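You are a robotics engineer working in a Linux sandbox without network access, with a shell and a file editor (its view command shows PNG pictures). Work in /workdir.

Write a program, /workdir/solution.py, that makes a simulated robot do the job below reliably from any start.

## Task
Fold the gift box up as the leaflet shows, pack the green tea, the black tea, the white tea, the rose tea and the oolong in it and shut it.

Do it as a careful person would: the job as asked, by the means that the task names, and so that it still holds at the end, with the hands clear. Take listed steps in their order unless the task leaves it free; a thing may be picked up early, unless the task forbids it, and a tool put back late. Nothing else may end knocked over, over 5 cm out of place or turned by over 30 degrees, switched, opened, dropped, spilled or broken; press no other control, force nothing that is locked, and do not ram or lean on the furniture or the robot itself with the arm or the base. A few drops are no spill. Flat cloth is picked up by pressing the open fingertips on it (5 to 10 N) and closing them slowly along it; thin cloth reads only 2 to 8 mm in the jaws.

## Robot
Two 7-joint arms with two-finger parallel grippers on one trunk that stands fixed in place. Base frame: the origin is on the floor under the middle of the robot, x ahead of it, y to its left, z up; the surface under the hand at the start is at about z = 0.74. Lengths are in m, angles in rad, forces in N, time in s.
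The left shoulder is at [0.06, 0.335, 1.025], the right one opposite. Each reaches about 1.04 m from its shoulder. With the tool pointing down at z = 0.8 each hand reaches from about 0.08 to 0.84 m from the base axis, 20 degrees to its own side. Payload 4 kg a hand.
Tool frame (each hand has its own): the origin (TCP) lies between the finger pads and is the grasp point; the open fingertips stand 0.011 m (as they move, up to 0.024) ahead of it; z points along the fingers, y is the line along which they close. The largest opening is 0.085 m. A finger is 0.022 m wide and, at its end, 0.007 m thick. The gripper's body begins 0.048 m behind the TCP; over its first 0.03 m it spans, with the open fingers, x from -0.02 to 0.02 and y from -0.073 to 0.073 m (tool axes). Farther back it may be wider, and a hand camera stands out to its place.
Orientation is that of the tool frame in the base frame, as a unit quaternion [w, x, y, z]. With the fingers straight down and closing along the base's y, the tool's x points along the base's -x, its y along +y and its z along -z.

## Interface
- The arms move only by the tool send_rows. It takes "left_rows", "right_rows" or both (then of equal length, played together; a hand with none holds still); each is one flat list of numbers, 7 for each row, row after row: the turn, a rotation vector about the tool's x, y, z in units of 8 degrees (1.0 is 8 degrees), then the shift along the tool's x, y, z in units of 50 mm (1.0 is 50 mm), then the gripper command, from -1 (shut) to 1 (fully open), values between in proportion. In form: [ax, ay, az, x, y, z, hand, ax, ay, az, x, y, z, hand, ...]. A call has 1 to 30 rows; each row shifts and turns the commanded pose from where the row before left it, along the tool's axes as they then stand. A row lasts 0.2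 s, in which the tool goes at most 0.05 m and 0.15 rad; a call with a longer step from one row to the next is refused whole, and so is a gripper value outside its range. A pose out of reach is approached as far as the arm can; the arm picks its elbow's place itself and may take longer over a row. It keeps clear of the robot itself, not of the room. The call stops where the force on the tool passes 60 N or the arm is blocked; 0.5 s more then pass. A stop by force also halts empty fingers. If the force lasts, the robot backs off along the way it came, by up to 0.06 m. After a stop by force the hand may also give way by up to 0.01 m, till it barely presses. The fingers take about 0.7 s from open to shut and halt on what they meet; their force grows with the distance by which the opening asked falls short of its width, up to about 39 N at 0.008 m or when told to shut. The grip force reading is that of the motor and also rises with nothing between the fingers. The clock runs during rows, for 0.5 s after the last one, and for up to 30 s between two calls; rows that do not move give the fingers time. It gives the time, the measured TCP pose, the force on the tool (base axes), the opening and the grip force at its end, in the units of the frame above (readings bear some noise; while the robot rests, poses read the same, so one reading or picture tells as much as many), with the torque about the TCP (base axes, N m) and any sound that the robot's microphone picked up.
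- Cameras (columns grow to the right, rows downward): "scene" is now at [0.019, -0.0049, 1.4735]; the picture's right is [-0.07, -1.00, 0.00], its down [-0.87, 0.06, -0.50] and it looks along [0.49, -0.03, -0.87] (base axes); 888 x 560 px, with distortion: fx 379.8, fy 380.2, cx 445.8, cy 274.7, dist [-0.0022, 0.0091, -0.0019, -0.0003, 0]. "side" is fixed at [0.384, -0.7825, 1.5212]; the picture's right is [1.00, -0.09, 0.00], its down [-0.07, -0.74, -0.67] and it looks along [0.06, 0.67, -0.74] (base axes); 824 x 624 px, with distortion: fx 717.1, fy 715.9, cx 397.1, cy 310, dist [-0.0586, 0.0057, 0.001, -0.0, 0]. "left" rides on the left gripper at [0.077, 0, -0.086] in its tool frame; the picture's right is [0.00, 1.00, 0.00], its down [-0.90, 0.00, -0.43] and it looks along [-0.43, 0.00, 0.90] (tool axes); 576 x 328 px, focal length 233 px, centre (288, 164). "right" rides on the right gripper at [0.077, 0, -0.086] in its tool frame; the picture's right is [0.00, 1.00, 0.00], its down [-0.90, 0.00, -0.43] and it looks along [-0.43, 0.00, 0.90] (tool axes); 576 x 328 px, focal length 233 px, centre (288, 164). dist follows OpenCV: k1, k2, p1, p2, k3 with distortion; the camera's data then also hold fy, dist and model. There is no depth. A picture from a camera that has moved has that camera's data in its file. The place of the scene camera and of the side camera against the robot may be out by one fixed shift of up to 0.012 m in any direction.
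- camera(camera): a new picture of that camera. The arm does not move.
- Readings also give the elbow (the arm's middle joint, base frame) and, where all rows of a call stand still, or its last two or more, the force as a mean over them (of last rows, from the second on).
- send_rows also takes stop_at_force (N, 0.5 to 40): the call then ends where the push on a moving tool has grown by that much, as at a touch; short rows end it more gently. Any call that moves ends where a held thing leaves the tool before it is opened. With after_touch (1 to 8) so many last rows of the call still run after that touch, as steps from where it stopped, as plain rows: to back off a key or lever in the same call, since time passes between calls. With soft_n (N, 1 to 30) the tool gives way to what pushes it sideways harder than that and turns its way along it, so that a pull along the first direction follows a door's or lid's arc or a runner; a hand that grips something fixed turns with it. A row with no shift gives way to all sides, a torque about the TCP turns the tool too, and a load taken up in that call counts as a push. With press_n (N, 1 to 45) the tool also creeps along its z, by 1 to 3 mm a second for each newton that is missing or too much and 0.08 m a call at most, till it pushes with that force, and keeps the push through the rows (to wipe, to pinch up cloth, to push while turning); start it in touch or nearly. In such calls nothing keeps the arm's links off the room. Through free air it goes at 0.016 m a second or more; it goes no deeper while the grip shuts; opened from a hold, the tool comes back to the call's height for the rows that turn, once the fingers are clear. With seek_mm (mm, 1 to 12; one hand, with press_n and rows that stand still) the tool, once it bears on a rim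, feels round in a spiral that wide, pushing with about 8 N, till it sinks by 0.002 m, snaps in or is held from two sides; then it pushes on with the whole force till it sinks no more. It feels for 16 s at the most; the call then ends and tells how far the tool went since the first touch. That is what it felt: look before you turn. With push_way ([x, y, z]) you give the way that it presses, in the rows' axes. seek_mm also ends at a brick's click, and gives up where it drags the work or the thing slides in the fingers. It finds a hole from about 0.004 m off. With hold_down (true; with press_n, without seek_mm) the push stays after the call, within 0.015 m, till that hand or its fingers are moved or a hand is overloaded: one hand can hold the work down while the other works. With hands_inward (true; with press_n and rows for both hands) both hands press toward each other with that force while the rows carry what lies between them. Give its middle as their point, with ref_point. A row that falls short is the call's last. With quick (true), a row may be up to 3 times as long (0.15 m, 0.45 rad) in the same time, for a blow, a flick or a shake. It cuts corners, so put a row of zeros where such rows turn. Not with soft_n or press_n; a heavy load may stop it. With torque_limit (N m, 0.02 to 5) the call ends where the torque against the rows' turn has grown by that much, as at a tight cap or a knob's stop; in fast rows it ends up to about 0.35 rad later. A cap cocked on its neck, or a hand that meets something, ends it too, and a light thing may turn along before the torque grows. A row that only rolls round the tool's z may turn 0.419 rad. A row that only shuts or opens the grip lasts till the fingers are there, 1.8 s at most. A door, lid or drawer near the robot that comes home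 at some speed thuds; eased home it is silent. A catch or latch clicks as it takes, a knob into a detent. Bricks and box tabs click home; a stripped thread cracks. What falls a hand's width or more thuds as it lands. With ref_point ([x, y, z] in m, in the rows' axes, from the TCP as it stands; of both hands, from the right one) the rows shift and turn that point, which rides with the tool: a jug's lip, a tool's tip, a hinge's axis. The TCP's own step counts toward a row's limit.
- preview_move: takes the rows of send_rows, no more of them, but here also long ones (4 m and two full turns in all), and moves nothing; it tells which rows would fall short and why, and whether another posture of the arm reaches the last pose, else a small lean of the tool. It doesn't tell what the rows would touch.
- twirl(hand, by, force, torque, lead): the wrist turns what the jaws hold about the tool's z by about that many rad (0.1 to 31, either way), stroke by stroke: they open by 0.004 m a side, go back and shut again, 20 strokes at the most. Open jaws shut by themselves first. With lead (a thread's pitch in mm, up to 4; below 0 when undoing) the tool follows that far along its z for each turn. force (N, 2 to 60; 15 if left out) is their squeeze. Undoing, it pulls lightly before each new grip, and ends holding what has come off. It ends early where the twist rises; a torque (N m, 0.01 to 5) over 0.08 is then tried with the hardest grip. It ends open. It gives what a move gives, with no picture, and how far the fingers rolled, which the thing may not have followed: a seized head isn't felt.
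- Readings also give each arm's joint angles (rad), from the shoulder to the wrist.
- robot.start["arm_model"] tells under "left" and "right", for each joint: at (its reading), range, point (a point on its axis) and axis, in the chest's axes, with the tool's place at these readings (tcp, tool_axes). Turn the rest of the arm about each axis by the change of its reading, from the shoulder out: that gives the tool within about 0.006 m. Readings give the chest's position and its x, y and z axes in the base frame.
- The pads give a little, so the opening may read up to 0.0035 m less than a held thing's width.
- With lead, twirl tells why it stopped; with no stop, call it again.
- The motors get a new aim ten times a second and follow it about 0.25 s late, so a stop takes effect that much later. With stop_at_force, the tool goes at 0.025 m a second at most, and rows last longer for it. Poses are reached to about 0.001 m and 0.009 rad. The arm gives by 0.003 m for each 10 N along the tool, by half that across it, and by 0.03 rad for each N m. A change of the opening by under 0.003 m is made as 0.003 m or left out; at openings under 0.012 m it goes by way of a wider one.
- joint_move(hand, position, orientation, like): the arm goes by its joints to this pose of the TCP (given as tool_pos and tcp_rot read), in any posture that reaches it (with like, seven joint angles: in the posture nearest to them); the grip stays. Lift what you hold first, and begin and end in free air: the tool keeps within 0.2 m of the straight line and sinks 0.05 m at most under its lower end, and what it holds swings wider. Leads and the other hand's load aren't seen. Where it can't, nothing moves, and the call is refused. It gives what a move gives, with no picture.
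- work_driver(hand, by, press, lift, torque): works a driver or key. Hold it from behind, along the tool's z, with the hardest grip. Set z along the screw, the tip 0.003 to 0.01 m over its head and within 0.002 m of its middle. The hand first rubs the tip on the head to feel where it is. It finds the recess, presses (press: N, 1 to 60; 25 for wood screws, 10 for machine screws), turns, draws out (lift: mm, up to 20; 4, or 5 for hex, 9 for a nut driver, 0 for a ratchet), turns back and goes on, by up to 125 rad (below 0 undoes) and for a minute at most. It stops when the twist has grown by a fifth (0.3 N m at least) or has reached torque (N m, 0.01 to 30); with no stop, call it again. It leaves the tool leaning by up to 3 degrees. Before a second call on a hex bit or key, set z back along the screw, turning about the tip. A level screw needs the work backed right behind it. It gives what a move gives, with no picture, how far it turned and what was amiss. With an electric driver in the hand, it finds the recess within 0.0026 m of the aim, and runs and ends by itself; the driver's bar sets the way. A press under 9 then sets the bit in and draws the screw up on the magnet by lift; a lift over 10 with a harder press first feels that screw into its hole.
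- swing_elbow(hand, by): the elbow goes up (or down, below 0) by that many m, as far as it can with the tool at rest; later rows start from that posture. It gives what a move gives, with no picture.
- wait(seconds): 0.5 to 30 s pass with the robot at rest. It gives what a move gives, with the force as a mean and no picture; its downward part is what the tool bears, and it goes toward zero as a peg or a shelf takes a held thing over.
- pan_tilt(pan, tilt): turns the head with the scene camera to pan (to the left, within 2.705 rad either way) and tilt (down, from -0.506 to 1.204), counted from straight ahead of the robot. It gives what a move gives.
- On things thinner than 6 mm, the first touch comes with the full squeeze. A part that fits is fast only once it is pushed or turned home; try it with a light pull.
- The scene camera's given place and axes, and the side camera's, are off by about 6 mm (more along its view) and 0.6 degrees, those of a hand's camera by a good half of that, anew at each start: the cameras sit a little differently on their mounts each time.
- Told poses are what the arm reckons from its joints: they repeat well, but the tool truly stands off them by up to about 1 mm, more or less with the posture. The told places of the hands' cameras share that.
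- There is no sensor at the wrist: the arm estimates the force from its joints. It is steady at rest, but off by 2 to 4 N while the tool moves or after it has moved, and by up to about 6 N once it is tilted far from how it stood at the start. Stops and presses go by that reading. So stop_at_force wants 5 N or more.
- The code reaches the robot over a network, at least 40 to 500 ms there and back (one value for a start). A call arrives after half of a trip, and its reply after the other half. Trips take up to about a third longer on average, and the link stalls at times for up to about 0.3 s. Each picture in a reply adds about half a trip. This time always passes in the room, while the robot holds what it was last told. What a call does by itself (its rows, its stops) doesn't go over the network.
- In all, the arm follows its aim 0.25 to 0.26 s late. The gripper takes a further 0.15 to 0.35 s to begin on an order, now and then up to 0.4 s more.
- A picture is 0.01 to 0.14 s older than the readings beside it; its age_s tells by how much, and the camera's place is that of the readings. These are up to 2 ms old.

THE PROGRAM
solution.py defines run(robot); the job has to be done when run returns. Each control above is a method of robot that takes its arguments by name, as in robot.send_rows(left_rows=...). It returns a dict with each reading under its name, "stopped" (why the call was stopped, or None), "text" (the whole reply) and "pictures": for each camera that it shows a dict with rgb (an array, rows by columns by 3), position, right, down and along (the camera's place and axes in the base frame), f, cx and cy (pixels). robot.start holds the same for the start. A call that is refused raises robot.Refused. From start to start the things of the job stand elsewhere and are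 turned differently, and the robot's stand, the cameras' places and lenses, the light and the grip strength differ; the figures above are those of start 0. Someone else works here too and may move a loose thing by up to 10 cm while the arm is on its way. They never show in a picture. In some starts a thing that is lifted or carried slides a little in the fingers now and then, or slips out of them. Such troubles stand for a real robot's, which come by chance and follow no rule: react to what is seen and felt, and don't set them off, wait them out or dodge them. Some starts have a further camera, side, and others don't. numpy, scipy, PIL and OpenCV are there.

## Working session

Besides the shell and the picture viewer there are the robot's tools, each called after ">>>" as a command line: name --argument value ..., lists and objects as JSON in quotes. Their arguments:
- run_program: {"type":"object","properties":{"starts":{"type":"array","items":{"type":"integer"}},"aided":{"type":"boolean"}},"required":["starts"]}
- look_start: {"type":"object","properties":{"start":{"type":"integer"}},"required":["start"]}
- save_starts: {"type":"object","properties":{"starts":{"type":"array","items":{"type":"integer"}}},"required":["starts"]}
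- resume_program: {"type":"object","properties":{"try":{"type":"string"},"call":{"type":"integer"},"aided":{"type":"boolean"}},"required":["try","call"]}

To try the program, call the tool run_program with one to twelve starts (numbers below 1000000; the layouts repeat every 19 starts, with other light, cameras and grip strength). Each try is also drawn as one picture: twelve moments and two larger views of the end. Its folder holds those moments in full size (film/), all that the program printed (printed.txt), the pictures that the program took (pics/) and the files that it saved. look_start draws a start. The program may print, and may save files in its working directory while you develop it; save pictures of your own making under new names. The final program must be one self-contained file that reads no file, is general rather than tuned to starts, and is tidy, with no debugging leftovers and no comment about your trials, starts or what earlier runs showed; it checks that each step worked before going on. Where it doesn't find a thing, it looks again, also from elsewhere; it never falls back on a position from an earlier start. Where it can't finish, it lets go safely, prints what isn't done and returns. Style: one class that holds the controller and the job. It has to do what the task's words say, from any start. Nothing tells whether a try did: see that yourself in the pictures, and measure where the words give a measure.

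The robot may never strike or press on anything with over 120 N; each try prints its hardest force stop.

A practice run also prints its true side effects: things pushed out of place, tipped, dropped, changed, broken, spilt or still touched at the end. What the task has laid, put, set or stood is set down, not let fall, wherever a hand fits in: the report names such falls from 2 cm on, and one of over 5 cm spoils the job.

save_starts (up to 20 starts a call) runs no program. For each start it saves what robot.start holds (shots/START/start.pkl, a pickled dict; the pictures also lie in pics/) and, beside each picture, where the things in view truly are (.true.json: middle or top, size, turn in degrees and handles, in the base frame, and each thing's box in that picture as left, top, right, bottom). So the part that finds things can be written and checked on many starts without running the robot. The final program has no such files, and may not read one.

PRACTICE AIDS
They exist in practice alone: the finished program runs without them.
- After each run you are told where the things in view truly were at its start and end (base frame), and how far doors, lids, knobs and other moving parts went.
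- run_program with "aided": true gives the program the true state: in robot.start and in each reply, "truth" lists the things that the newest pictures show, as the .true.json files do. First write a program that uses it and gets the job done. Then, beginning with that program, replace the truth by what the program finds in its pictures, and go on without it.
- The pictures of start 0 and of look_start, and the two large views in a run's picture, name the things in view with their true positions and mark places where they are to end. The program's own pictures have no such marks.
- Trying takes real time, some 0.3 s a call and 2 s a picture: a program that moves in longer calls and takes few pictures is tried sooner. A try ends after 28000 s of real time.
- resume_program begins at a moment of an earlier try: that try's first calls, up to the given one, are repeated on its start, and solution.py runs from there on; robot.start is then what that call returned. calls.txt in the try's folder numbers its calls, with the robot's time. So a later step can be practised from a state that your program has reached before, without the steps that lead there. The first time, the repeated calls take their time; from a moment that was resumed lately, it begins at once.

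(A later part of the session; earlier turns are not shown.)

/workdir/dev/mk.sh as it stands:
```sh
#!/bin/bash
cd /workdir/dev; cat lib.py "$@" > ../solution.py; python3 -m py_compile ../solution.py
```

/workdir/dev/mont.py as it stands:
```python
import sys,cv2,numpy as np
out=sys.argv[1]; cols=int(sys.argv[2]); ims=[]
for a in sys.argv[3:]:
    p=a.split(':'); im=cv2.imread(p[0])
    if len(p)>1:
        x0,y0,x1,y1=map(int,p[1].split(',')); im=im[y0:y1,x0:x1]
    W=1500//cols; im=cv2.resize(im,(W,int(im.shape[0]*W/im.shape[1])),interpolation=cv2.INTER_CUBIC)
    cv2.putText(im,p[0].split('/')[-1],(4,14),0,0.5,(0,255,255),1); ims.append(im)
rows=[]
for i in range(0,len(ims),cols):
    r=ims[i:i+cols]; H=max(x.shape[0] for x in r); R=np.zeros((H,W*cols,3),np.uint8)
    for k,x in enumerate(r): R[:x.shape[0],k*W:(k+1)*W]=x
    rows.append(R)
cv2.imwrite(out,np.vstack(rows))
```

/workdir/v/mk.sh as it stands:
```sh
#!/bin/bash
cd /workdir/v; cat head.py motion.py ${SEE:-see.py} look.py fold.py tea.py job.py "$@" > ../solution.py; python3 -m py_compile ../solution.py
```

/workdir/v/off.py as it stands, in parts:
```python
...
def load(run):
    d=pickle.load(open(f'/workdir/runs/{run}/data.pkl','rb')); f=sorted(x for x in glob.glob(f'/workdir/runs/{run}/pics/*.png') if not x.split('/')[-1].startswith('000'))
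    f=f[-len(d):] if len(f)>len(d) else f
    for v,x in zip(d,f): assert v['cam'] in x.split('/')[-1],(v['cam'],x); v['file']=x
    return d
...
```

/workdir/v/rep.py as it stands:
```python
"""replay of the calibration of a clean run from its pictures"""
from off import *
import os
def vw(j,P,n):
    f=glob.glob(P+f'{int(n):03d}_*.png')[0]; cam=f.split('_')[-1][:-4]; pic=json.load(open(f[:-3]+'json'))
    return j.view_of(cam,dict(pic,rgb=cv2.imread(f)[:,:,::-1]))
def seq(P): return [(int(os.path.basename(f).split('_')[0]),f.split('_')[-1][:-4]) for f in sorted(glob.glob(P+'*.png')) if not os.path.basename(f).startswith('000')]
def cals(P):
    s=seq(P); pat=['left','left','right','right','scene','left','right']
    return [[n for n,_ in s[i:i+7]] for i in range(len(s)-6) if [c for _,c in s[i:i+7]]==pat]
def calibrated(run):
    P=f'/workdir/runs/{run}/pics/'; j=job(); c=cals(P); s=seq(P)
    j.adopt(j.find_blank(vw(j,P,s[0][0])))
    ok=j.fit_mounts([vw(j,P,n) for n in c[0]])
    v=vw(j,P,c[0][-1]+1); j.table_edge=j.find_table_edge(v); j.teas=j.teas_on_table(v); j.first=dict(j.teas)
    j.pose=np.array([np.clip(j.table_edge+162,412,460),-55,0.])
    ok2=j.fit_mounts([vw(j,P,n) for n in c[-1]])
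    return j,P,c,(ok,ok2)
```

```bash
cd /workdir/v; ./mk.sh && cp ../solution.py sol_112.py; wc -l ../solution.py; awk 'length>116' ../solution.py; python -m pyflakes ../solution.py 2>&1 | head; grep -n "Dev\|pickle\|RESUME\|truth" ../solution.py; diff sol_098.py sol_112.py
```

```text
1424 ../solution.py
python3.13: No module named pyflakes
48c48
< SLOTS = ((35, 53), (35, -53), (-29, 53), (-29, -53), (3, 0))    # (u, v) of the teas in the box
---
> SLOTS = ((33, 53), (33, -53), (-29, 53), (-29, -53), (3, 0))    # (u, v) of the teas in the box
631c631
<         return trials[np.sqrt(np.linalg.norm(inner - outer, axis=2)).sum(1).argmax()]
---
>         return Tea(*trials[np.sqrt(np.linalg.norm(inner - outer, axis=2)).sum(1).argmax()], *tea[3:])
721,722c721,723
<         self.teas.update({name: tea for name, tea in self.teas_on_table(views[0]).items()
<                           if name not in self.dropped or tea.score > SURE})
---
>         for name, tea in self.teas_on_table(views[0]).items():
>             if name not in self.dropped or tea.score > SURE:
>                 self.teas[name] = self.fit_tea(views[0], tea) if self.is_inside(tea) else tea
751,752c752,753
<         x, y, yaw = self.fit_tea(view, tea)
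<         return x, y, frame[2] + wrapped(yaw - frame[2], 90)
---
>         tea = self.fit_tea(view, tea)
>         return tea.x, tea.y, frame[2] + wrapped(tea.yaw - frame[2], 90)
977,978c978,979
<         self.begin({"right": self.at((-78, 0, 70), down)})
<         self.go("right", self.at((-78, 0, 52), down), self.at((-78, 0, 32 - 4 * attempt), down, rows=8))
---
>         self.begin({"right": self.at((-74, 0, 70), down)})
>         self.go("right", self.at((-74, 0, 52), down), self.at((-74, 0, 27 - 2 * attempt), down, rows=10))
980c981
<         self.go("right", self.at((-78, 0, 70), down, rows=2))
---
>         self.go("right", self.at((-74, 0, 70), down, rows=2))
1098c1099
<         return (np.linalg.norm(self.in_box_frame(tea) - SLOTS, axis=1).min() < 12
---
>         return ((np.abs(self.in_box_frame(tea) - SLOTS) < (9, 6)).all(1).any()
1164,1167c1165,1168
<         self.go(hand, jaws(frame, 19, opening), jaws(frame, floor, opening, 2))
<         if self.measured(hand)[0][2] > self.aim[hand][0][2] + 5:
<             raise RuntimeError(f"a finger has landed on something beside the {name}")
<         self.go(hand, jaws(frame, floor, grip, 5))
---
>         for way in ([jaws(frame, 19, opening), jaws(frame, floor, opening, 2)], [jaws(frame, floor, grip, 5)]):
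>             self.go(hand, *way)
>             if self.measured(hand)[0][2] > self.aim[hand][0][2] + 5:
>                 raise RuntimeError(f"a finger has landed on something beside the {name}")
1183a1185,1203
>     def slide_tea(self, hand, name, goal):
>         """Set the fingertips lightly on a tea in the box and slide it; unlike a grip, this needs no
>         room beside it."""
>         def tips(place, z, rows=1):
>             frame = (*place[:2], goal[2])
>             return self.at((0, 0, 2 * HALF + TEA_HEIGHT + z), hand_down(0), 20, rows, frame=frame)
> 
>         tea = self.teas[name]
>         self.approach({hand: tips(tea, 110)})
>         self.go(hand, tips(tea, 75, 2))
>         start = self.sight_tea(hand, name, tea)
>         del self.teas[name]
>         self.dropped[name] = goal[:2]
>         self.go(hand, tips(start, 6), tips(start, -2, 2), step=25)
>         self.go(hand, tips(goal, -2, 3), step=8)
>         self.go(hand, tips(goal, 60), step=25)
>         if tea.lie == "face up":
>             del self.dropped[name]
> 
1211,1212c1231,1233
<     def pack_tea(self, name):
<         """Carry a tea round to the box's side, low over its wall and down into a free slot."""
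---
>     def pack_tea(self, name, attempt):
>         """Carry a tea round to the box's side, low over its wall and down into a free slot; one that
>         lies in the box already is slid there if the way is clear."""
1220,1221c1241,1242
<         v = self.in_box_frame(tea)[1]
<         hand = "left" if v > 0 else "right"
---
>         here = self.in_box_frame(tea)
>         hand = "left" if here[1] > 0 else "right"
1226,1227d1246
<         # The middle is filled first, so that no tea is carried over another.
<         slot = max(free, key=lambda slot: (slot[1] == 0, slot[1] * SIGN[hand]))
1231a1251,1257
>         slot = min(free, key=partial(dist, here))
>         if (self.is_inside(tea) and dist(here, slot) > 5 and attempt < 5
>                 and all(np.abs(np.linspace(here, slot) - other).max(1).min() > 39 for other in others)):
>             return self.slide_tea(hand, name, spot(*slot))
>         # The middle is filled first, so that no tea is carried over another.
>         slot = max(free, key=lambda slot: (slot[1] == 0, slot[1] * SIGN[hand]))
> 
1236c1262
<                 lift = 24 if abs(v) > 150 else 51
---
>                 lift = 24 if abs(here[1]) > 150 else 51
1375,1378c1401,1405
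<         """Pack the teas, and go through them once more in case one has shifted meanwhile."""
<         for name in 2 * list(TEAS):
<             self.step(f"pack the {name}", lambda: self.is_packed(name),
<                       lambda attempt: self.pack_tea(name), {}, 8)
---
>         """Pack the teas in their order; after each, those before it are checked in case one has shifted."""
>         names = list(TEAS)
>         for count, latest in enumerate(names):
>             for name in (latest, *names[:count]):
>                 self.step(f"pack the {name}", partial(self.is_packed, name), partial(self.pack_tea, name), {}, 8)
```

>>> run_program --starts '[61,62,63,64,65,66,67]'

```text
start 61: the program ran to its end; ended at 776 s after 401 calls; force stops 0; side effects: none; picture: runs/112_start61/film.png
truly, at the start (base frame, m): gift box middle [0.508, 0.051, 0.741], turned -83.0 degrees; green tea middle [0.543, 0.267, 0.748], turned -93.0 degrees; gift box inside top [0.509, 0.051, 0.743], turned -83.0 degrees; black tea middle [0.409, 0.375, 0.748], turned -32.0 degrees; white tea middle [0.403, 0.237, 0.748], turned 125.0 degrees; rose tea middle [0.423, -0.22, 0.748], turned 53.0 degrees; oolong middle [0.581, -0.403, 0.748], turned 62.0 degrees; gift box right side middle [0.522, -0.062, 0.741], turned to 0.0 degrees (shut 90.0, open 0.0); gift box right front ear middle [0.417, -0.075, 0.741], turned to -0.0 degrees (shut 90.0, open 0.0); gift box left side middle [0.493, 0.163, 0.741], turned to 0.0 degrees (shut 90.0, open 0.0); gift box right back ear middle [0.624, -0.048, 0.741], turned to 0.0 degrees (shut 90.0, open 0.0); gift box left back ear middle [0.595, 0.176, 0.741], turned to 0.0 degrees (shut 90.0, open 0.0); gift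 box left front ear middle [0.389, 0.149, 0.741], turned to -0.0 degrees (shut 90.0, open 0.0); gift box front wall middle [0.405, 0.037, 0.741], turned to -0.0 degrees (shut 90.0, open 0.0); gift box wall top middle [0.38, 0.034, 0.741], turned to -0.0 degrees (shut 90.0, open 0.0); gift box back wall middle [0.61, 0.064, 0.741], turned to -0.0 degrees (shut 90.0, open 0.0)
truly, at the end (base frame, m): gift box middle [0.417, -0.053, 0.741], turned -90.0 degrees; green tea middle [0.421, -0.053, 0.751], turned -89.0 degrees; gift box inside top [0.419, -0.053, 0.743], turned -90.0 degrees; black tea middle [0.45, 0.0, 0.751], turned 0.0 degrees; white tea middle [0.388, -0.001, 0.751], turned 90.0 degrees; rose tea middle [0.452, -0.107, 0.751], turned 90.0 degrees; gift box left lid wing middle [0.421, 0.034, 0.768], turned to 88.7 degrees (shut 90.0, open 0.0); gift box left side middle [0.417, 0.038, 0.763], turned to 89.2 degrees (shut 90.0, open 0.0); gift box right lid wing middle [0.422, -0.141, 0.768], turned to 87.9 degrees (shut 90.0, open 0.0); gift box right side middle [0.418, -0.145, 0.763], turned to 89.2 degrees (shut 90.0, open 0.0); gift box left back ear middle [0.496, 0.014, 0.763], turned to 89.3 degrees (shut 90.0, open 0.0); gift box right back ear middle [0.496, -0.12, 0.763], turned to 89.3 degrees (shut 90.0, open 0.0); gift box left front ear middle [0.339, 0.011, 0.763], turned to 89.5 degrees (shut 90.0, open 0.0); gift box right front ear middle [0.339, -0.118, 0.763], turned to 89.5 degrees (shut 90.0, open 0.0); gift box lid middle [0.425, -0.053, 0.785], turned to 92.8 degrees (shut 90.0, open 0.0); gift box back wall middle [0.5, -0.053, 0.763], turned to 87.0 degrees (shut 90.0, open 0.0)
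truly, parts that move: gift box right side turns from 90 (shut) to 0 (open) degrees: 0 at the start, 0 to 152.3 on the way, 89.2 at the end; gift box right front ear turns from 90 (shut) to 0 (open) degrees: -0 at the start, -50.4 to 166 on the way, 89.5 at the end; gift box left side turns from 90 (shut) to 0 (open) degrees: 0 at the start, 0 to 151.7 on the way, 89.2 at the end; gift box right back ear turns from 90 (shut) to 0 (open) degrees: 0 at the start, -50.4 to 163.7 on the way, 89.3 at the end; gift box left back ear turns from 90 (shut) to 0 (open) degrees: 0 at the start, -48 to 163.6 on the way, 89.3 at the end; gift box left front ear turns from 90 (shut) to 0 (open) degrees: -0 at the start, -48 to 167.5 on the way, 89.5 at the end; gift box front wall turns from 90 (shut) to 0 (open) degrees: -0 at the start, -0 to 90.8 on the way, 89.3 at the end; gift box wall top turns from 90 (shut) to 0 (open) degrees: -0 at the start, -0 to 98.5 on the way, 90.5 at the end
The box is folded, packed and shut.

start 62: the program ran to its end; ended at 788 s after 411 calls; force stops 0; side effects: none; picture: runs/112_start62/film.png
truly, at the start (base frame, m): gift box middle [0.409, -0.12, 0.741], turned -89.0 degrees; green tea middle [0.479, 0.141, 0.748], turned -113.0 degrees; gift box inside top [0.41, -0.12, 0.743], turned -89.0 degrees; black tea middle [0.392, 0.184, 0.748], turned -13.0 degrees; white tea middle [0.311, 0.141, 0.748], turned -151.0 degrees; rose tea middle [0.297, -0.299, 0.748], turned -27.0 degrees; oolong middle [0.457, -0.391, 0.748], turned -77.0 degrees; gift box right side middle [0.41, -0.233, 0.741], turned to 0.0 degrees (shut 90.0, open 0.0); gift box right back ear middle [0.512, -0.232, 0.741], turned to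 0.0 degrees (shut 90.0, open 0.0); gift box right front ear middle [0.305, -0.234, 0.741], turned to -0.0 degrees (shut 90.0, open 0.0); gift box right lid wing middle [0.614, -0.221, 0.741], turned to 0.0 degrees (shut 90.0, open 0.0); gift box back wall middle [0.512, -0.119, 0.741], turned to -0.0 degrees (shut 90.0, open 0.0); gift box left side middle [0.407, -0.007, 0.741], turned to 0.0 degrees (shut 90.0, open 0.0); gift box left back ear middle [0.51, -0.006, 0.741], turned to 0.0 degrees (shut 90.0, open 0.0); gift box lid middle [0.61, -0.118, 0.741], turned to 0.0 degrees (shut 90.0, open 0.0); gift box front wall middle [0.305, -0.121, 0.741], turned to -0.0 degrees (shut 90.0, open 0.0)
truly, at the end (base frame, m): gift box middle [0.417, -0.056, 0.741], turned -90.0 degrees; green tea middle [0.42, -0.055, 0.751], turned -90.0 degrees; gift box inside top [0.419, -0.056, 0.743], turned -90.0 degrees; black tea middle [0.45, -0.003, 0.751], turned -1.0 degrees; white tea middle [0.388, -0.002, 0.751], turned 180.0 degrees; rose tea middle [0.45, -0.109, 0.751], turned 0.0 degrees; oolong middle [0.39, -0.109, 0.751], turned -90.0 degrees; gift box right lid wing middle [0.421, -0.143, 0.768], turned to 88.5 degrees (shut 90.0, open 0.0); gift box right side middle [0.417, -0.147, 0.763], turned to 89.2 degrees (shut 90.0, open 0.0); gift box left lid wing middle [0.422, 0.032, 0.768], turned to 88.6 degrees (shut 90.0, open 0.0); gift box left side middle [0.417, 0.036, 0.763], turned to 89.2 degrees (shut 90.0, open 0.0); gift box right back ear middle [0.495, -0.123, 0.763], turned to 89.3 degrees (shut 90.0, open 0.0); gift box left back ear middle [0.496, 0.012, 0.763], turned to 89.3 degrees (shut 90.0, open 0.0); gift box right front ear middle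 [0.339, -0.12, 0.763], turned to 89.5 degrees (shut 90.0, open 0.0); gift box left front ear middle [0.339, 0.009, 0.763], turned to 89.5 degrees (shut 90.0, open 0.0); gift box lid middle [0.424, -0.056, 0.784], turned to 93.1 degrees (shut 90.0, open 0.0)
truly, parts that move: gift box right side turns from 90 (shut) to 0 (open) degrees: 0 at the start, 0 to 153.3 on the way, 89.2 at the end; gift box right back ear turns from 90 (shut) to 0 (open) degrees: 0 at the start, -53.5 to 165 on the way, 89.3 at the end; gift box right front ear turns from 90 (shut) to 0 (open) degrees: -0 at the start, -53.6 to 168.1 on the way, 89.5 at the end; gift box right lid wing turns from 90 (shut) to 0 (open) degrees: 0 at the start, 0 to 154.4 on the way, 88.5 at the end; gift box back wall turns from 90 (shut) to 0 (open) degrees: -0 at the start, -0.1 to 90.6 on the way, 87 at the end; gift box left side turns from 90 (shut) to 0 (open) degrees: 0 at the start, 0 to 149.7 on the way, 89.2 at the end; gift box left back ear turns from 90 (shut) to 0 (open) degrees: 0 at the start, -40.3 to 162.1 on the way, 89.3 at the end; gift box lid turns from 90 (shut) to 0 (open) degrees: 0 at the start, 0 to 93.1 on the way, 93.1 at the end
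The box is folded, packed and shut.

start 63: the program ran to its end; ended at 854 s after 406 calls; force stops 0; side effects: none; picture: runs/112_start63/film.png
truly, at the start (base frame, m): gift box middle [0.498, -0.086, 0.741], turned -138.0 degrees; green tea middle [0.342, 0.153, 0.748], turned -107.0 degrees; gift box inside top [0.499, -0.087, 0.743], turned -138.0 degrees; black tea middle [0.624, 0.229, 0.748], turned 102.0 degrees; white tea middle [0.396, 0.31, 0.748], turned 66.0 degrees; rose tea middle [0.32, -0.185, 0.748], turned 165.0 degrees; oolong middle [0.421, -0.323, 0.748], turned 7.0 degrees; gift box back wall middle [0.567, -0.162, 0.741], turned to -0.0 degrees (shut 90.0, open 0.0); gift box right back ear middle [0.483, -0.238, 0.741], turned to 0.0 degrees (shut 90.0, open 0.0); gift box left front ear middle [0.51, 0.068, 0.741], turned to -0.0 degrees (shut 90.0, open 0.0); gift box right side middle [0.414, -0.162, 0.741], turned to 0.0 degrees (shut 90.0, open 0.0); gift box lid middle [0.633, -0.235, 0.741], turned to 0.0 degrees (shut 90.0, open 0.0); gift box right lid wing middle [0.558, -0.306, 0.741], turned to 0.0 degrees (shut 90.0, open 0.0); gift box left back ear middle [0.65, -0.086, 0.741], turned to 0.0 degrees (shut 90.0, open 0.0); gift box left side middle [0.581, -0.01, 0.741], turned to 0.0 degrees (shut 90.0, open 0.0); gift box front wall middle [0.428, -0.009, 0.741], turned to -0.0 degrees (shut 90.0, open 0.0)
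truly, at the end (base frame, m): gift box middle [0.418, -0.053, 0.741], turned -90.0 degrees; green tea middle [0.423, -0.053, 0.751], turned -90.0 degrees; gift box inside top [0.42, -0.053, 0.743], turned -90.0 degrees; black tea middle [0.452, 0.001, 0.751], turned 90.0 degrees; white tea middle [0.39, 0.002, 0.751], turned 90.0 degrees; rose tea middle [0.452, -0.108, 0.751], turned 180.0 degrees; oolong middle [0.391, -0.106, 0.751], turned 0.0 degrees; gift box left lid wing middle [0.423, 0.034, 0.768], turned to 89.1 degrees (shut 90.0, open 0.0); gift box left side middle [0.419, 0.039, 0.763], turned to 89.2 degrees (shut 90.0, open 0.0); gift box right lid wing middle [0.422, -0.141, 0.768], turned to 89.0 degrees (shut 90.0, open 0.0); gift box right side middle [0.418, -0.145, 0.763], turned to 89.2 degrees (shut 90.0, open 0.0); gift box left back ear middle [0.497, 0.014, 0.763], turned to 89.3 degrees (shut 90.0, open 0.0); gift box right back ear middle [0.496, -0.121, 0.763], turned to 89.3 degrees (shut 90.0, open 0.0); gift box left front ear middle [0.34, 0.012, 0.763], turned to 89.5 degrees (shut 90.0, open 0.0); gift box right front ear middle [0.339, -0.118, 0.763], turned to 89.5 degrees (shut 90.0, open 0.0); gift box lid middle [0.425, -0.053, 0.784], turned to 93.2 degrees (shut 90.0, open 0.0)
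truly, parts that move: gift box back wall turns from 90 (shut) to 0 (open) degrees: -0 at the start, -0.1 to 90.6 on the way, 87 at the end; gift box right back ear turns from 90 (shut) to 0 (open) degrees: 0 at the start, -35.2 to 163 on the way, 89.3 at the end; gift box left front ear turns from 90 (shut) to 0 (open) degrees: -0 at the start, -56.3 to 163.7 on the way, 89.5 at the end; gift box right side turns from 90 (shut) to 0 (open) degrees: 0 at the start, -0.1 to 148.4 on the way, 89.2 at the end; gift box lid turns from 90 (shut) to 0 (open) degrees: 0 at the start, -0.1 to 93.2 on the way, 93.2 at the end; gift box right lid wing turns from 90 (shut) to 0 (open) degrees: 0 at the start, 0 to 155.1 on the way, 89 at the end; gift box left back ear turns from 90 (shut) to 0 (open) degrees: 0 at the start, -56.3 to 164.5 on the way, 89.3 at the end; gift box left side turns from 90 (shut) to 0 (open) degrees: 0 at the start, 0 to 154 on the way, 89.2 at the end
The box is folded, packed and shut.

start 64: the program ran to its end; ended at 864 s after 416 calls; force stops 0; side effects: none; picture: runs/112_start64/film.png
truly, at the start (base frame, m): gift box middle [0.453, 0.01, 0.741], turned -64.0 degrees; green tea middle [0.583, 0.365, 0.748], turned -164.0 degrees; gift box inside top [0.455, 0.011, 0.743], turned -64.0 degrees; black tea middle [0.432, 0.233, 0.748], turned 55.0 degrees; white tea middle [0.533, 0.251, 0.748], turned -22.0 degrees; rose tea middle [0.566, -0.332, 0.748], turned 157.0 degrees; oolong middle [0.658, -0.124, 0.748], turned -130.0 degrees; gift box right side middle [0.502, -0.092, 0.741], turned to 0.0 degrees (shut 90.0, open 0.0); gift box right back ear middle [0.594, -0.047, 0.741], turned to 0.0 degrees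 (shut 90.0, open 0.0); gift box right front ear middle [0.407, -0.137, 0.741], turned to -0.0 degrees (shut 90.0, open 0.0); gift box back wall middle [0.546, 0.055, 0.741], turned to -0.0 degrees (shut 90.0, open 0.0); gift box front wall middle [0.36, -0.035, 0.741], turned to -0.0 degrees (shut 90.0, open 0.0); gift box right lid wing middle [0.682, 0.006, 0.741], turned to 0.0 degrees (shut 90.0, open 0.0); gift box wall top middle [0.338, -0.045, 0.741], turned to -0.0 degrees (shut 90.0, open 0.0); gift box inner wall middle [0.316, -0.056, 0.741], turned to -0.0 degrees (shut 90.0, open 0.0); gift box lid middle [0.634, 0.098, 0.741], turned to 0.0 degrees (shut 90.0, open 0.0)
truly, at the end (base frame, m): gift box middle [0.417, -0.054, 0.741], turned -90.0 degrees; gift box inside top [0.419, -0.054, 0.743], turned -90.0 degrees; black tea middle [0.451, 0.0, 0.751], turned 91.0 degrees; white tea middle [0.389, 0.001, 0.751], turned -1.0 degrees; rose tea middle [0.452, -0.107, 0.751], turned -179.0 degrees; oolong middle [0.39, -0.106, 0.751], turned -90.0 degrees; gift box left lid wing middle [0.421, 0.034, 0.768], turned to 88.3 degrees (shut 90.0, open 0.0); gift box left side middle [0.417, 0.038, 0.763], turned to 89.2 degrees (shut 90.0, open 0.0); gift box right lid wing middle [0.422, -0.141, 0.768], turned to 88.0 degrees (shut 90.0, open 0.0); gift box right side middle [0.417, -0.145, 0.763], turned to 89.2 degrees (shut 90.0, open 0.0); gift box left back ear middle [0.495, 0.014, 0.763], turned to 89.3 degrees (shut 90.0, open 0.0); gift box right back ear middle [0.496, -0.121, 0.763], turned to 89.3 degrees (shut 90.0, open 0.0); gift box left front ear middle [0.339, 0.011, 0.763], turned to 89.5 degrees (shut 90.0, open 0.0); gift box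 right front ear middle [0.339, -0.118, 0.763], turned to 89.5 degrees (shut 90.0, open 0.0); gift box lid middle [0.424, -0.053, 0.784], turned to 93.1 degrees (shut 90.0, open 0.0); gift box back wall middle [0.5, -0.053, 0.763], turned to 87.0 degrees (shut 90.0, open 0.0)
truly, parts that move: gift box right side turns from 90 (shut) to 0 (open) degrees: 0 at the start, 0 to 150 on the way, 89.2 at the end; gift box right back ear turns from 90 (shut) to 0 (open) degrees: 0 at the start, -41.6 to 161.8 on the way, 89.3 at the end; gift box right front ear turns from 90 (shut) to 0 (open) degrees: -0 at the start, -41.6 to 165.8 on the way, 89.5 at the end; gift box back wall turns from 90 (shut) to 0 (open) degrees: -0 at the start, -0.1 to 90.6 on the way, 87 at the end; gift box front wall turns from 90 (shut) to 0 (open) degrees: -0 at the start, -0 to 90.7 on the way, 89.3 at the end; gift box right lid wing turns from 90 (shut) to 0 (open) degrees: 0 at the start, 0 to 153.3 on the way, 88 at the end; gift box wall top turns from 90 (shut) to 0 (open) degrees: -0 at the start, -0.6 to 98.5 on the way, 90.3 at the end; gift box inner wall turns from 90 (shut) to 0 (open) degrees: -0 at the start, -1.2 to 109.1 on the way, 88.7 at the end
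pack the black tea: a finger has landed on something beside the black tea
The box is folded, packed and shut.

start 65: the program ran to its end; ended at 778 s after 420 calls; force stops 0; side effects: none; picture: runs/112_start65/film.png
truly, at the start (base frame, m): gift box middle [0.355, 0.021, 0.741], turned -96.0 degrees; green tea middle [0.352, 0.386, 0.748], turned 90.0 degrees; gift box inside top [0.357, 0.021, 0.743], turned -96.0 degrees; black tea middle [0.516, 0.228, 0.748], turned -21.0 degrees; white tea middle [0.408, 0.212, 0.748], turned 135.0 degrees; rose tea middle [0.289, -0.293, 0.748], turned -51.0 degrees; oolong middle [0.39, -0.188, 0.748], turned 128.0 degrees; gift box right lid wing middle [0.546, -0.104, 0.741], turned to 0.0 degrees (shut 90.0, open 0.0); gift box right back ear middle [0.445, -0.102, 0.741], turned to 0.0 degrees (shut 90.0, open 0.0); gift box lid middle [0.555, -0.001, 0.741], turned to 0.0 degrees (shut 90.0, open 0.0); gift box back wall middle [0.458, 0.01, 0.741], turned to -0.0 degrees (shut 90.0, open 0.0); gift box lid flap middle [0.648, -0.011, 0.741], turned to 0.0 degrees (shut 90.0, open 0.0); gift box right side middle [0.343, -0.091, 0.741], turned to 0.0 degrees (shut 90.0, open 0.0); gift box left back ear middle [0.47, 0.122, 0.741], turned to 0.0 degrees (shut 90.0, open 0.0); gift box left lid wing middle [0.57, 0.101, 0.741], turned to 0.0 degrees (shut 90.0, open 0.0); gift box left side middle [0.368, 0.134, 0.741], turned to 0.0 degrees (shut 90.0, open 0.0)
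truly, at the end (base frame, m): gift box middle [0.416, -0.054, 0.741], turned -90.0 degrees; green tea middle [0.421, -0.054, 0.751], turned 90.0 degrees; gift box inside top [0.418, -0.054, 0.743], turned -90.0 degrees; black tea middle [0.45, -0.001, 0.751], turned 0.0 degrees; white tea middle [0.388, -0.001, 0.751], turned 180.0 degrees; rose tea middle [0.452, -0.107, 0.751], turned 0.0 degrees; oolong middle [0.389, -0.107, 0.751], turned 180.0 degrees; gift box left lid wing middle [0.421, 0.033, 0.768], turned to 89.1 degrees (shut 90.0, open 0.0); gift box left side middle [0.417, 0.037, 0.763], turned to 89.2 degrees (shut 90.0, open 0.0); gift box right lid wing middle [0.42, -0.142, 0.768], turned to 88.2 degrees (shut 90.0, open 0.0); gift box right side middle [0.416, -0.146, 0.763], turned to 89.2 degrees (shut 90.0, open 0.0); gift box left back ear middle [0.495, 0.013, 0.763], turned to 89.3 degrees (shut 90.0, open 0.0); gift box right back ear middle [0.494, -0.122, 0.763], turned to 89.3 degrees (shut 90.0, open 0.0); gift box left front ear middle [0.338, 0.011, 0.763], turned to 89.5 degrees (shut 90.0, open 0.0); gift box right front ear middle [0.337, -0.119, 0.763], turned to 89.5 degrees (shut 90.0, open 0.0); gift box lid middle [0.423, -0.054, 0.785], turned to 92.7 degrees (shut 90.0, open 0.0)
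truly, parts that move: gift box right lid wing turns from 90 (shut) to 0 (open) degrees: 0 at the start, 0 to 154.1 on the way, 88.2 at the end; gift box right back ear turns from 90 (shut) to 0 (open) degrees: 0 at the start, -35.3 to 161.7 on the way, 89.3 at the end; gift box lid turns from 90 (shut) to 0 (open) degrees: 0 at the start, -0.1 to 92.7 on the way, 92.7 at the end; gift box back wall turns from 90 (shut) to 0 (open) degrees: -0 at the start, -0.1 to 90.6 on the way, 87 at the end; gift box lid flap turns from 90 (shut) to 0 (open) degrees: 0 at the start, 0 to 110.9 on the way, 86.7 at the end; gift box right side turns from 90 (shut) to 0 (open) degrees: 0 at the start, 0 to 148.5 on the way, 89.2 at the end; gift box left back ear turns from 90 (shut) to 0 (open) degrees: 0 at the start, -48.3 to 164.6 on the way, 89.3 at the end; gift box left lid wing turns from 90 (shut) to 0 (open) degrees: 0 at the start, 0 to 155.6 on the way, 89.1 at the end
pack the white tea: the white tea is no longer there
pack the oolong: stopped in row 6 (right hand): the held thing left the tool; the commanded pose is now the measured one
The box is folded, packed and shut.

start 66: the program ran to its end; ended at 773 s after 430 calls; force stops 0; side effects: none; picture: runs/112_start66/film.png
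truly, at the start (base frame, m): gift box middle [0.619, 0.017, 0.741], turned -13.0 degrees; green tea middle [0.391, 0.313, 0.748], turned 127.0 degrees; gift box inside top [0.619, 0.019, 0.743], turned -13.0 degrees; black tea middle [0.362, 0.109, 0.748], turned 55.0 degrees; white tea middle [0.357, 0.188, 0.748], turned 77.0 degrees; rose tea middle [0.565, -0.356, 0.748], turned 156.0 degrees; oolong middle [0.394, -0.329, 0.748], turned -4.0 degrees; gift box left back ear middle [0.532, 0.142, 0.741], turned to 0.0 degrees (shut 90.0, open 0.0); gift box left lid wing middle [0.564, 0.239, 0.741], turned to 0.0 degrees (shut 90.0, open 0.0); gift box left side middle [0.509, 0.043, 0.741], turned to 0.0 degrees (shut 90.0, open 0.0); gift box back wall middle [0.642, 0.118, 0.741], turned to -0.0 degrees (shut 90.0, open 0.0); gift box lid middle [0.664, 0.213, 0.741], turned to 0.0 degrees (shut 90.0, open 0.0); gift box lid flap middle [0.685, 0.304, 0.741], turned to 0.0 degrees (shut 90.0, open 0.0); gift box inner wall middle [0.585, -0.132, 0.741], turned to 0.0 degrees (shut 90.0, open 0.0); gift box wall top middle [0.59, -0.108, 0.741], turned to -0.0 degrees (shut 90.0, open 0.0); gift box left front ear middle [0.485, -0.06, 0.741], turned to -0.0 degrees (shut 90.0, open 0.0)
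truly, at the end (base frame, m): gift box middle [0.418, -0.054, 0.741], turned -90.0 degrees; green tea middle [0.42, -0.053, 0.751], turned 90.0 degrees; gift box inside top [0.42, -0.054, 0.743], turned -90.0 degrees; black tea middle [0.452, -0.001, 0.751], turned 90.0 degrees; white tea middle [0.39, 0.001, 0.751], turned 90.0 degrees; rose tea middle [0.451, -0.106, 0.751], turned 179.0 degrees; oolong middle [0.389, -0.107, 0.751], turned 0.0 degrees; gift box left lid wing middle [0.423, 0.034, 0.768], turned to 88.0 degrees (shut 90.0, open 0.0); gift box left side middle [0.419, 0.038, 0.763], turned to 89.2 degrees (shut 90.0, open 0.0); gift box right lid wing middle [0.422, -0.141, 0.768], turned to 88.6 degrees (shut 90.0, open 0.0); gift box right side middle [0.417, -0.145, 0.763], turned to 89.2 degrees (shut 90.0, open 0.0); gift box left back ear middle [0.497, 0.013, 0.763], turned to 89.3 degrees (shut 90.0, open 0.0); gift box right back ear middle [0.496, -0.122, 0.763], turned to 89.3 degrees (shut 90.0, open 0.0); gift box left front ear middle [0.34, 0.012, 0.763], turned to 89.5 degrees (shut 90.0, open 0.0); gift box right front ear middle [0.339, -0.118, 0.763], turned to 89.5 degrees (shut 90.0, open 0.0); gift box lid middle [0.425, -0.054, 0.784], turned to 93.0 degrees (shut 90.0, open 0.0)
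truly, parts that move: gift box left back ear turns from 90 (shut) to 0 (open) degrees: 0 at the start, -51.1 to 167.2 on the way, 89.3 at the end; gift box left lid wing turns from 90 (shut) to 0 (open) degrees: 0 at the start, 0 to 154.2 on the way, 88 at the end; gift box left side turns from 90 (shut) to 0 (open) degrees: 0 at the start, 0 to 152.5 on the way, 89.2 at the end; gift box back wall turns from 90 (shut) to 0 (open) degrees: -0 at the start, -0.1 to 90.7 on the way, 87 at the end; gift box lid turns from 90 (shut) to 0 (open) degrees: 0 at the start, 0 to 93 on the way, 93 at the end; gift box lid flap turns from 90 (shut) to 0 (open) degrees: 0 at the start, 0 to 110.2 on the way, 86.4 at the end; gift box inner wall turns from 90 (shut) to 0 (open) degrees: 0 at the start, -0.5 to 109.1 on the way, 88.6 at the end; gift box wall top turns from 90 (shut) to 0 (open) degrees: -0 at the start, -0 to 98.4 on the way, 90.5 at the end
slide the blank into place: the black tea is no longer there
pack the black tea: a finger has landed on something beside the black tea
The box is folded, packed and shut.

start 67: the program ran to its end; ended at 681 s after 408 calls; force stops 0; side effects: none; picture: runs/112_start67/film.png
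truly, at the start (base frame, m): gift box middle [0.394, -0.016, 0.741], turned -113.0 degrees; green tea middle [0.31, 0.222, 0.748], turned 122.0 degrees; gift box inside top [0.396, -0.016, 0.743], turned -113.0 degrees; black tea middle [0.645, 0.282, 0.748], turned -97.0 degrees; white tea middle [0.444, 0.392, 0.748], turned 11.0 degrees; rose tea middle [0.656, -0.258, 0.748], turned 167.0 degrees; oolong middle [0.42, -0.289, 0.748], turned 34.0 degrees; gift box right back ear middle [0.445, -0.16, 0.741], turned to 0.0 degrees (shut 90.0, open 0.0); gift box right side middle [0.35, -0.12, 0.741], turned to 0.0 degrees (shut 90.0, open 0.0); gift box back wall middle [0.489, -0.056, 0.741], turned to -0.0 degrees (shut 90.0, open 0.0); gift box right lid wing middle [0.542, -0.19, 0.741], turned to 0.0 degrees (shut 90.0, open 0.0); gift box lid middle [0.58, -0.094, 0.741], turned to 0.0 degrees (shut 90.0, open 0.0); gift box left front ear middle [0.341, 0.129, 0.741], turned to -0.0 degrees (shut 90.0, open 0.0); gift box left side middle [0.438, 0.089, 0.741], turned to 0.0 degrees (shut 90.0, open 0.0); gift box right front ear middle [0.253, -0.079, 0.741], turned to -0.0 degrees (shut 90.0, open 0.0); gift box front wall middle [0.299, 0.024, 0.741], turned to -0.0 degrees (shut 90.0, open 0.0)
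truly, at the end (base frame, m): gift box middle [0.417, -0.055, 0.741], turned -90.0 degrees; green tea middle [0.422, -0.056, 0.751], turned 91.0 degrees; gift box inside top [0.419, -0.055, 0.743], turned -90.0 degrees; black tea middle [0.451, -0.002, 0.751], turned -90.0 degrees; white tea middle [0.389, -0.002, 0.751], turned 0.0 degrees; rose tea middle [0.453, -0.107, 0.751], turned -180.0 degrees; oolong middle [0.391, -0.107, 0.751], turned 0.0 degrees; gift box left lid wing middle [0.422, 0.032, 0.768], turned to 89.2 degrees (shut 90.0, open 0.0); gift box right lid wing middle [0.422, -0.143, 0.768], turned to 89.2 degrees (shut 90.0, open 0.0); gift box left side middle [0.417, 0.036, 0.763], turned to 89.2 degrees (shut 90.0, open 0.0); gift box right side middle [0.417, -0.147, 0.763], turned to 89.2 degrees (shut 90.0, open 0.0); gift box left back ear middle [0.496, 0.012, 0.763], turned to 89.3 degrees (shut 90.0, open 0.0); gift box right back ear middle [0.496, -0.123, 0.763], turned to 89.3 degrees (shut 90.0, open 0.0); gift box left front ear middle [0.339, 0.009, 0.763], turned to 89.5 degrees (shut 90.0, open 0.0); gift box right front ear middle [0.339, -0.12, 0.763], turned to 89.5 degrees (shut 90.0, open 0.0); gift box lid middle [0.424, -0.055, 0.784], turned to 93.0 degrees (shut 90.0, open 0.0)
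truly, parts that move: gift box right back ear turns from 90 (shut) to 0 (open) degrees: 0 at the start, -49.9 to 165.8 on the way, 89.3 at the end; gift box right side turns from 90 (shut) to 0 (open) degrees: 0 at the start, -0.1 to 152.2 on the way, 89.2 at the end; gift box back wall turns from 90 (shut) to 0 (open) degrees: -0 at the start, -0.1 to 90.7 on the way, 87 at the end; gift box right lid wing turns from 90 (shut) to 0 (open) degrees: 0 at the start, 0 to 156.5 on the way, 89.2 at the end; gift box lid turns from 90 (shut) to 0 (open) degrees: 0 at the start, -0.1 to 93 on the way, 93 at the end; gift box left front ear turns from 90 (shut) to 0 (open) degrees: -0 at the start, -44.2 to 169.8 on the way, 89.5 at the end; gift box left side turns from 90 (shut) to 0 (open) degrees: 0 at the start, 0 to 150.7 on the way, 89.2 at the end; gift box right front ear turns from 90 (shut) to 0 (open) degrees: -0 at the start, -50 to 165.9 on the way, 89.5 at the end
pack the green tea: the green tea is no longer there
The box is folded, packed and shut.
```

```bash
cd /workdir; python - <<'E'
import sys; sys.path.insert(0,'/workdir/v')
from rep import *
for s in (61,64,66):
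    P=f'/workdir/runs/112_start{s}/'
    c=[l.split() for l in open(P+'calls.txt') if l.strip()]; q=seq(P+'pics/'); k=0; o=[]; t0=0
    for x in c:
        t=float(x[1])
        if x[-1]=='camera': o.append(f'[{x[0]}:{q[k][0]}{q[k][1][0]}]'); k+=1
        else: o.append(f'{t-t0:.1f}')
        t0=t
    print(s,' '.join(o[-135:-18] if s!=61 else o[-40:-18])); print()
E
```

```text
61 4.6 1.5 [364:404r] 1.8 [366:406r] 1.8 2.2 4.6 1.8 2.6 1.0 2.5 [374:414s] [375:415l] [376:416r] 4.6 5.3 [379:419l] [380:420r] 1.6 2.1 1.7

64 2.7 2.8 [284:323s] [285:324l] [286:325r] 6.4 [288:327r] 3.4 1.3 1.1 4.1 [293:332s] [294:333l] [295:334r] 4.7 [297:336l] [298:337s] 5.0 [300:339r] [301:340s] 4.6 3.3 2.3 [305:344l] 1.9 [307:346l] 2.1 3.1 4.9 1.9 3.4 1.2 3.4 [315:354s] [316:355l] [317:356r] 4.7 1.7 [320:359l] 2.5 [322:361l] 2.0 6.7 2.5 2.4 1.3 3.3 [329:368s] [330:369l] [331:370r] 5.5 1.7 [334:373l] 2.7 [336:375l] 2.0 3.1 4.0 1.9 2.6 1.9 2.5 [344:383s] [345:384l] [346:385r] 4.0 2.2 [349:388l] 1.8 [351:390l] 2.0 3.1 4.1 1.9 2.9 1.3 3.3 [359:398s] [360:399l] [361:400r] 4.8 2.2 [364:403r] 1.9 [366:405r] 2.0 3.3 3.7 1.9 2.9 1.3 3.4 [374:413s] [375:414l] [376:415r] 5.6 1.5 [379:418r] 1.9 [381:420r] 2.1 2.9 5.1 1.9 2.7 1.2 2.5 [389:428s] [390:429l] [391:430r] 4.4 4.5 [394:433l] [395:434r] 1.9 2.1 1.9

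66 3.1 1.6 2.1 3.2 3.6 3.9 2.6 2.5 [304:342s] [305:343l] [306:344r] 6.1 [308:346r] 3.1 1.0 0.9 3.9 [313:351s] [314:352l] [315:353r] 4.4 1.3 [318:356l] 1.7 [320:358l] 1.6 2.3 4.7 1.7 2.5 0.9 3.0 [328:366s] [329:367l] [330:368r] 5.1 2.1 [333:371l] 1.5 [335:373l] 1.9 2.4 2.0 2.3 2.1 1.0 2.3 [343:381s] [344:382l] [345:383r] 5.1 2.0 [348:386l] 1.5 [350:388l] 1.6 2.5 3.7 2.4 2.6 0.9 2.4 [358:396s] [359:397l] [360:398r] 3.6 2.0 [363:401l] 1.5 [365:403l] 1.7 2.3 2.9 1.7 2.4 1.0 3.0 [373:411s] [374:412l] [375:413r] 4.4 1.4 [378:416r] 1.6 [380:418r] 1.7 2.3 3.7 1.6 2.5 0.9 3.0 [388:426s] [389:427l] [390:428r] 3.8 2.0 [393:431r] 1.5 [395:433r] 1.7 2.3 2.9 1.7 3.2 0.9 2.3 [403:441s] [404:442l] [405:443r] 3.8 3.9 [408:446l] [409:447r] 1.5 1.9 1.7
```

```bash
cd /workdir; rm -f /tmp/m2.png; A=runs/112_start61/pics; P=runs/112_start64/pics; Q=runs/112_start66/pics; python dev/mont.py /tmp/m2.png 3 $P/359_left.png $P/361_left.png $P/373_left.png $Q/371_left.png $Q/373_left.png $Q/386_left.png $A/415_left.png:150,40,420,200 $P/429_left.png:150,40,420,200 $Q/442_left.png:150,40,420,200
```

```text
(no output)
```

View /tmp/m2.png

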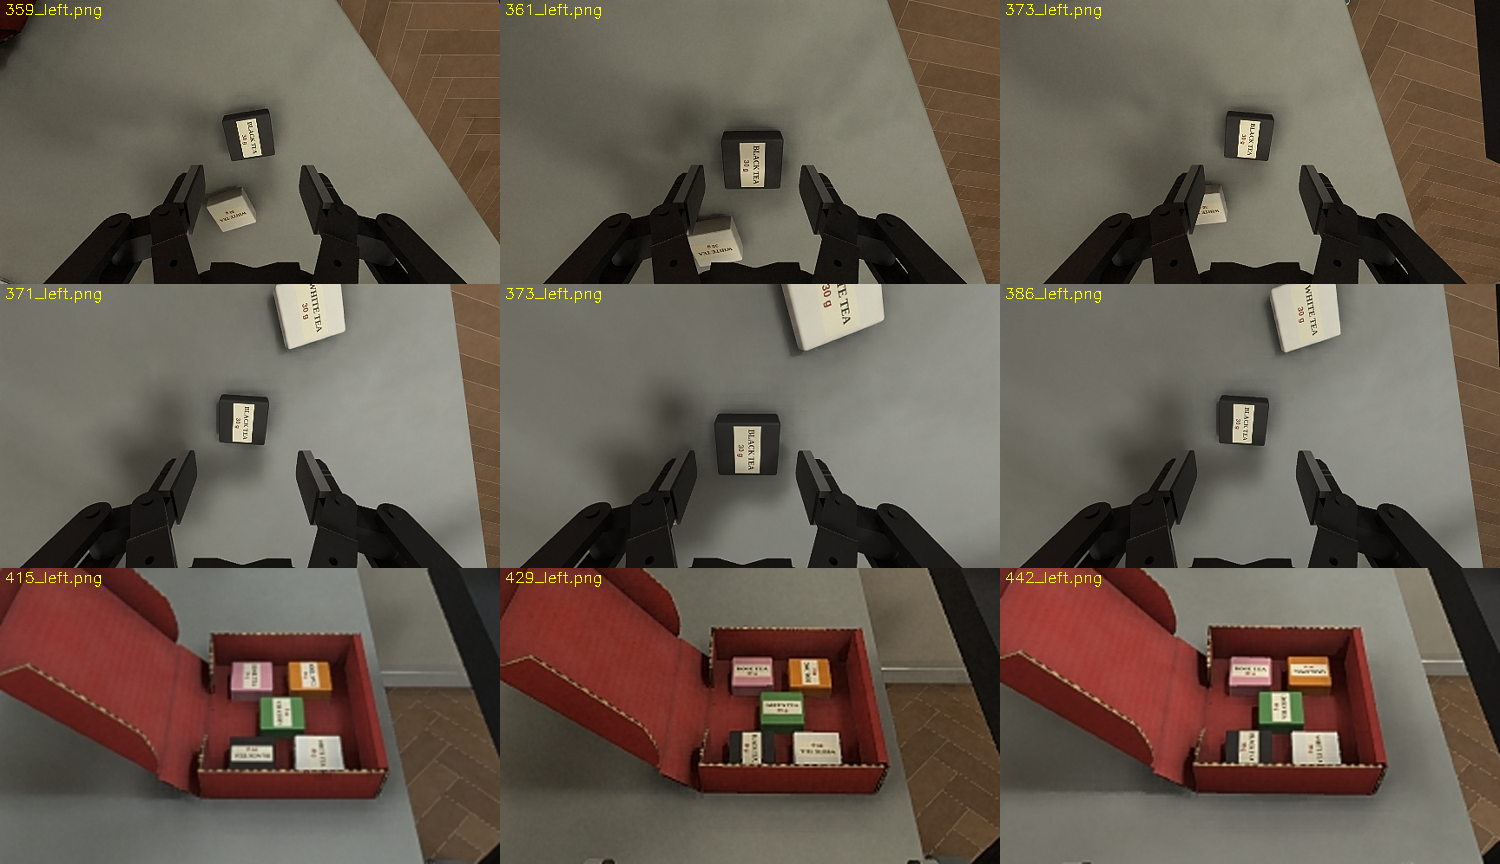

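```bash
cd /workdir; python - <<'E'
import json,glob,numpy as np
np.set_printoptions(precision=3,suppress=True)
for s,ns in ((64,(344,346,359,361,373,375,388,390)),(66,(356,358,371,373,386,388,401,403))):
    for n in ns:
        p=json.load(open(glob.glob(f'runs/112_start{s}/pics/{n}_*.json')[0]))
        r,d,a=(np.array(p[k]) for k in ('right','down','along')); z=-0.43*d+0.903*a; x=-0.903*d-0.43*a
        tcp=np.array(p['position'])-0.077*x+0.086*z
        print(s,n,np.round(1000*tcp,1),'az',round(np.degrees(np.arctan2(x[1],x[0]))%360),'z',z)
E
sed -n 335,343p runs/112_start66/calls.txt; sed -n 322,329p runs/112_start64/calls.txt
cat > solution.py <<'E'
def run(robot):
    r = robot.start
    print({k: v for k, v in r.items() if k.startswith("left")}, r.get("stopped"))
    print(r["text"][:600])
    r = robot.camera(camera="left")
    t = r["truth"]; t = t["things"] if isinstance(t, dict) else t
    print([(x["name"], x["centre"], x["yaw"]) for x in t if x["name"] == "black tea"])
E
```

```text
64 344 [580.2 363.6 833.5] az 285 z [-0.002  0.001 -1.   ]
64 346 [582.3 364.2 787.6] az 286 z [-0.001  0.001 -1.   ]
64 359 [431.5 234.7 833.1] az 225 z [-0.002  0.003 -1.   ]
64 361 [432.3 232.3 787.7] az 234 z [-0.005  0.004 -1.   ]
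64 373 [424.8 237.4 832.8] az 240 z [-0.004  0.002 -1.   ]
64 375 [427.7 235.2 786.9] az 234 z [ 0.003  0.002 -1.   ]
64 388 [511.9 285.1 833.2] az 255 z [ 0.002 -0.    -1.   ]
64 390 [513.6 285.8 787.5] az 248 z [-0.001  0.    -1.   ]
66 356 [388.1 312.1 833.5] az 300 z [-0.001 -0.002 -1.   ]
66 358 [390.4 312.8 787.6] az 306 z [-0.003 -0.001 -1.   ]
66 371 [442.5 243.2 834.8] az 240 z [ 0.004 -0.001 -1.   ]
66 373 [447.  241.2 788.2] az 236 z [ 0.002 -0.001 -1.   ]
66 386 [439.1 243.3 834.6] az 240 z [-0.002 -0.003 -1.   ]
66 388 [442.9 242.  788.2] az 238 z [ 0.002  0.    -1.   ]
66 401 [355.  189.1 834.3] az 255 z [-0.001 -0.004 -1.   ]
66 403 [356.8 187.6 788.7] az 258 z [-0.001 -0.    -1.   ]
335 618.2 s camera
336 620.1 s send_rows
337 622.5 s send_rows
338 624.5 s send_rows
339 626.8 s send_rows
340 628.9 s send_rows
341 629.9 s send_rows
342 632.2 s send_rows
343 632.4 s camera
322 673.7 s camera
323 675.7 s send_rows
324 682.4 s send_rows
325 684.9 s send_rows
326 687.3 s send_rows
327 688.6 s send_rows
328 691.9 s send_rows
329 692.3 s camera
```

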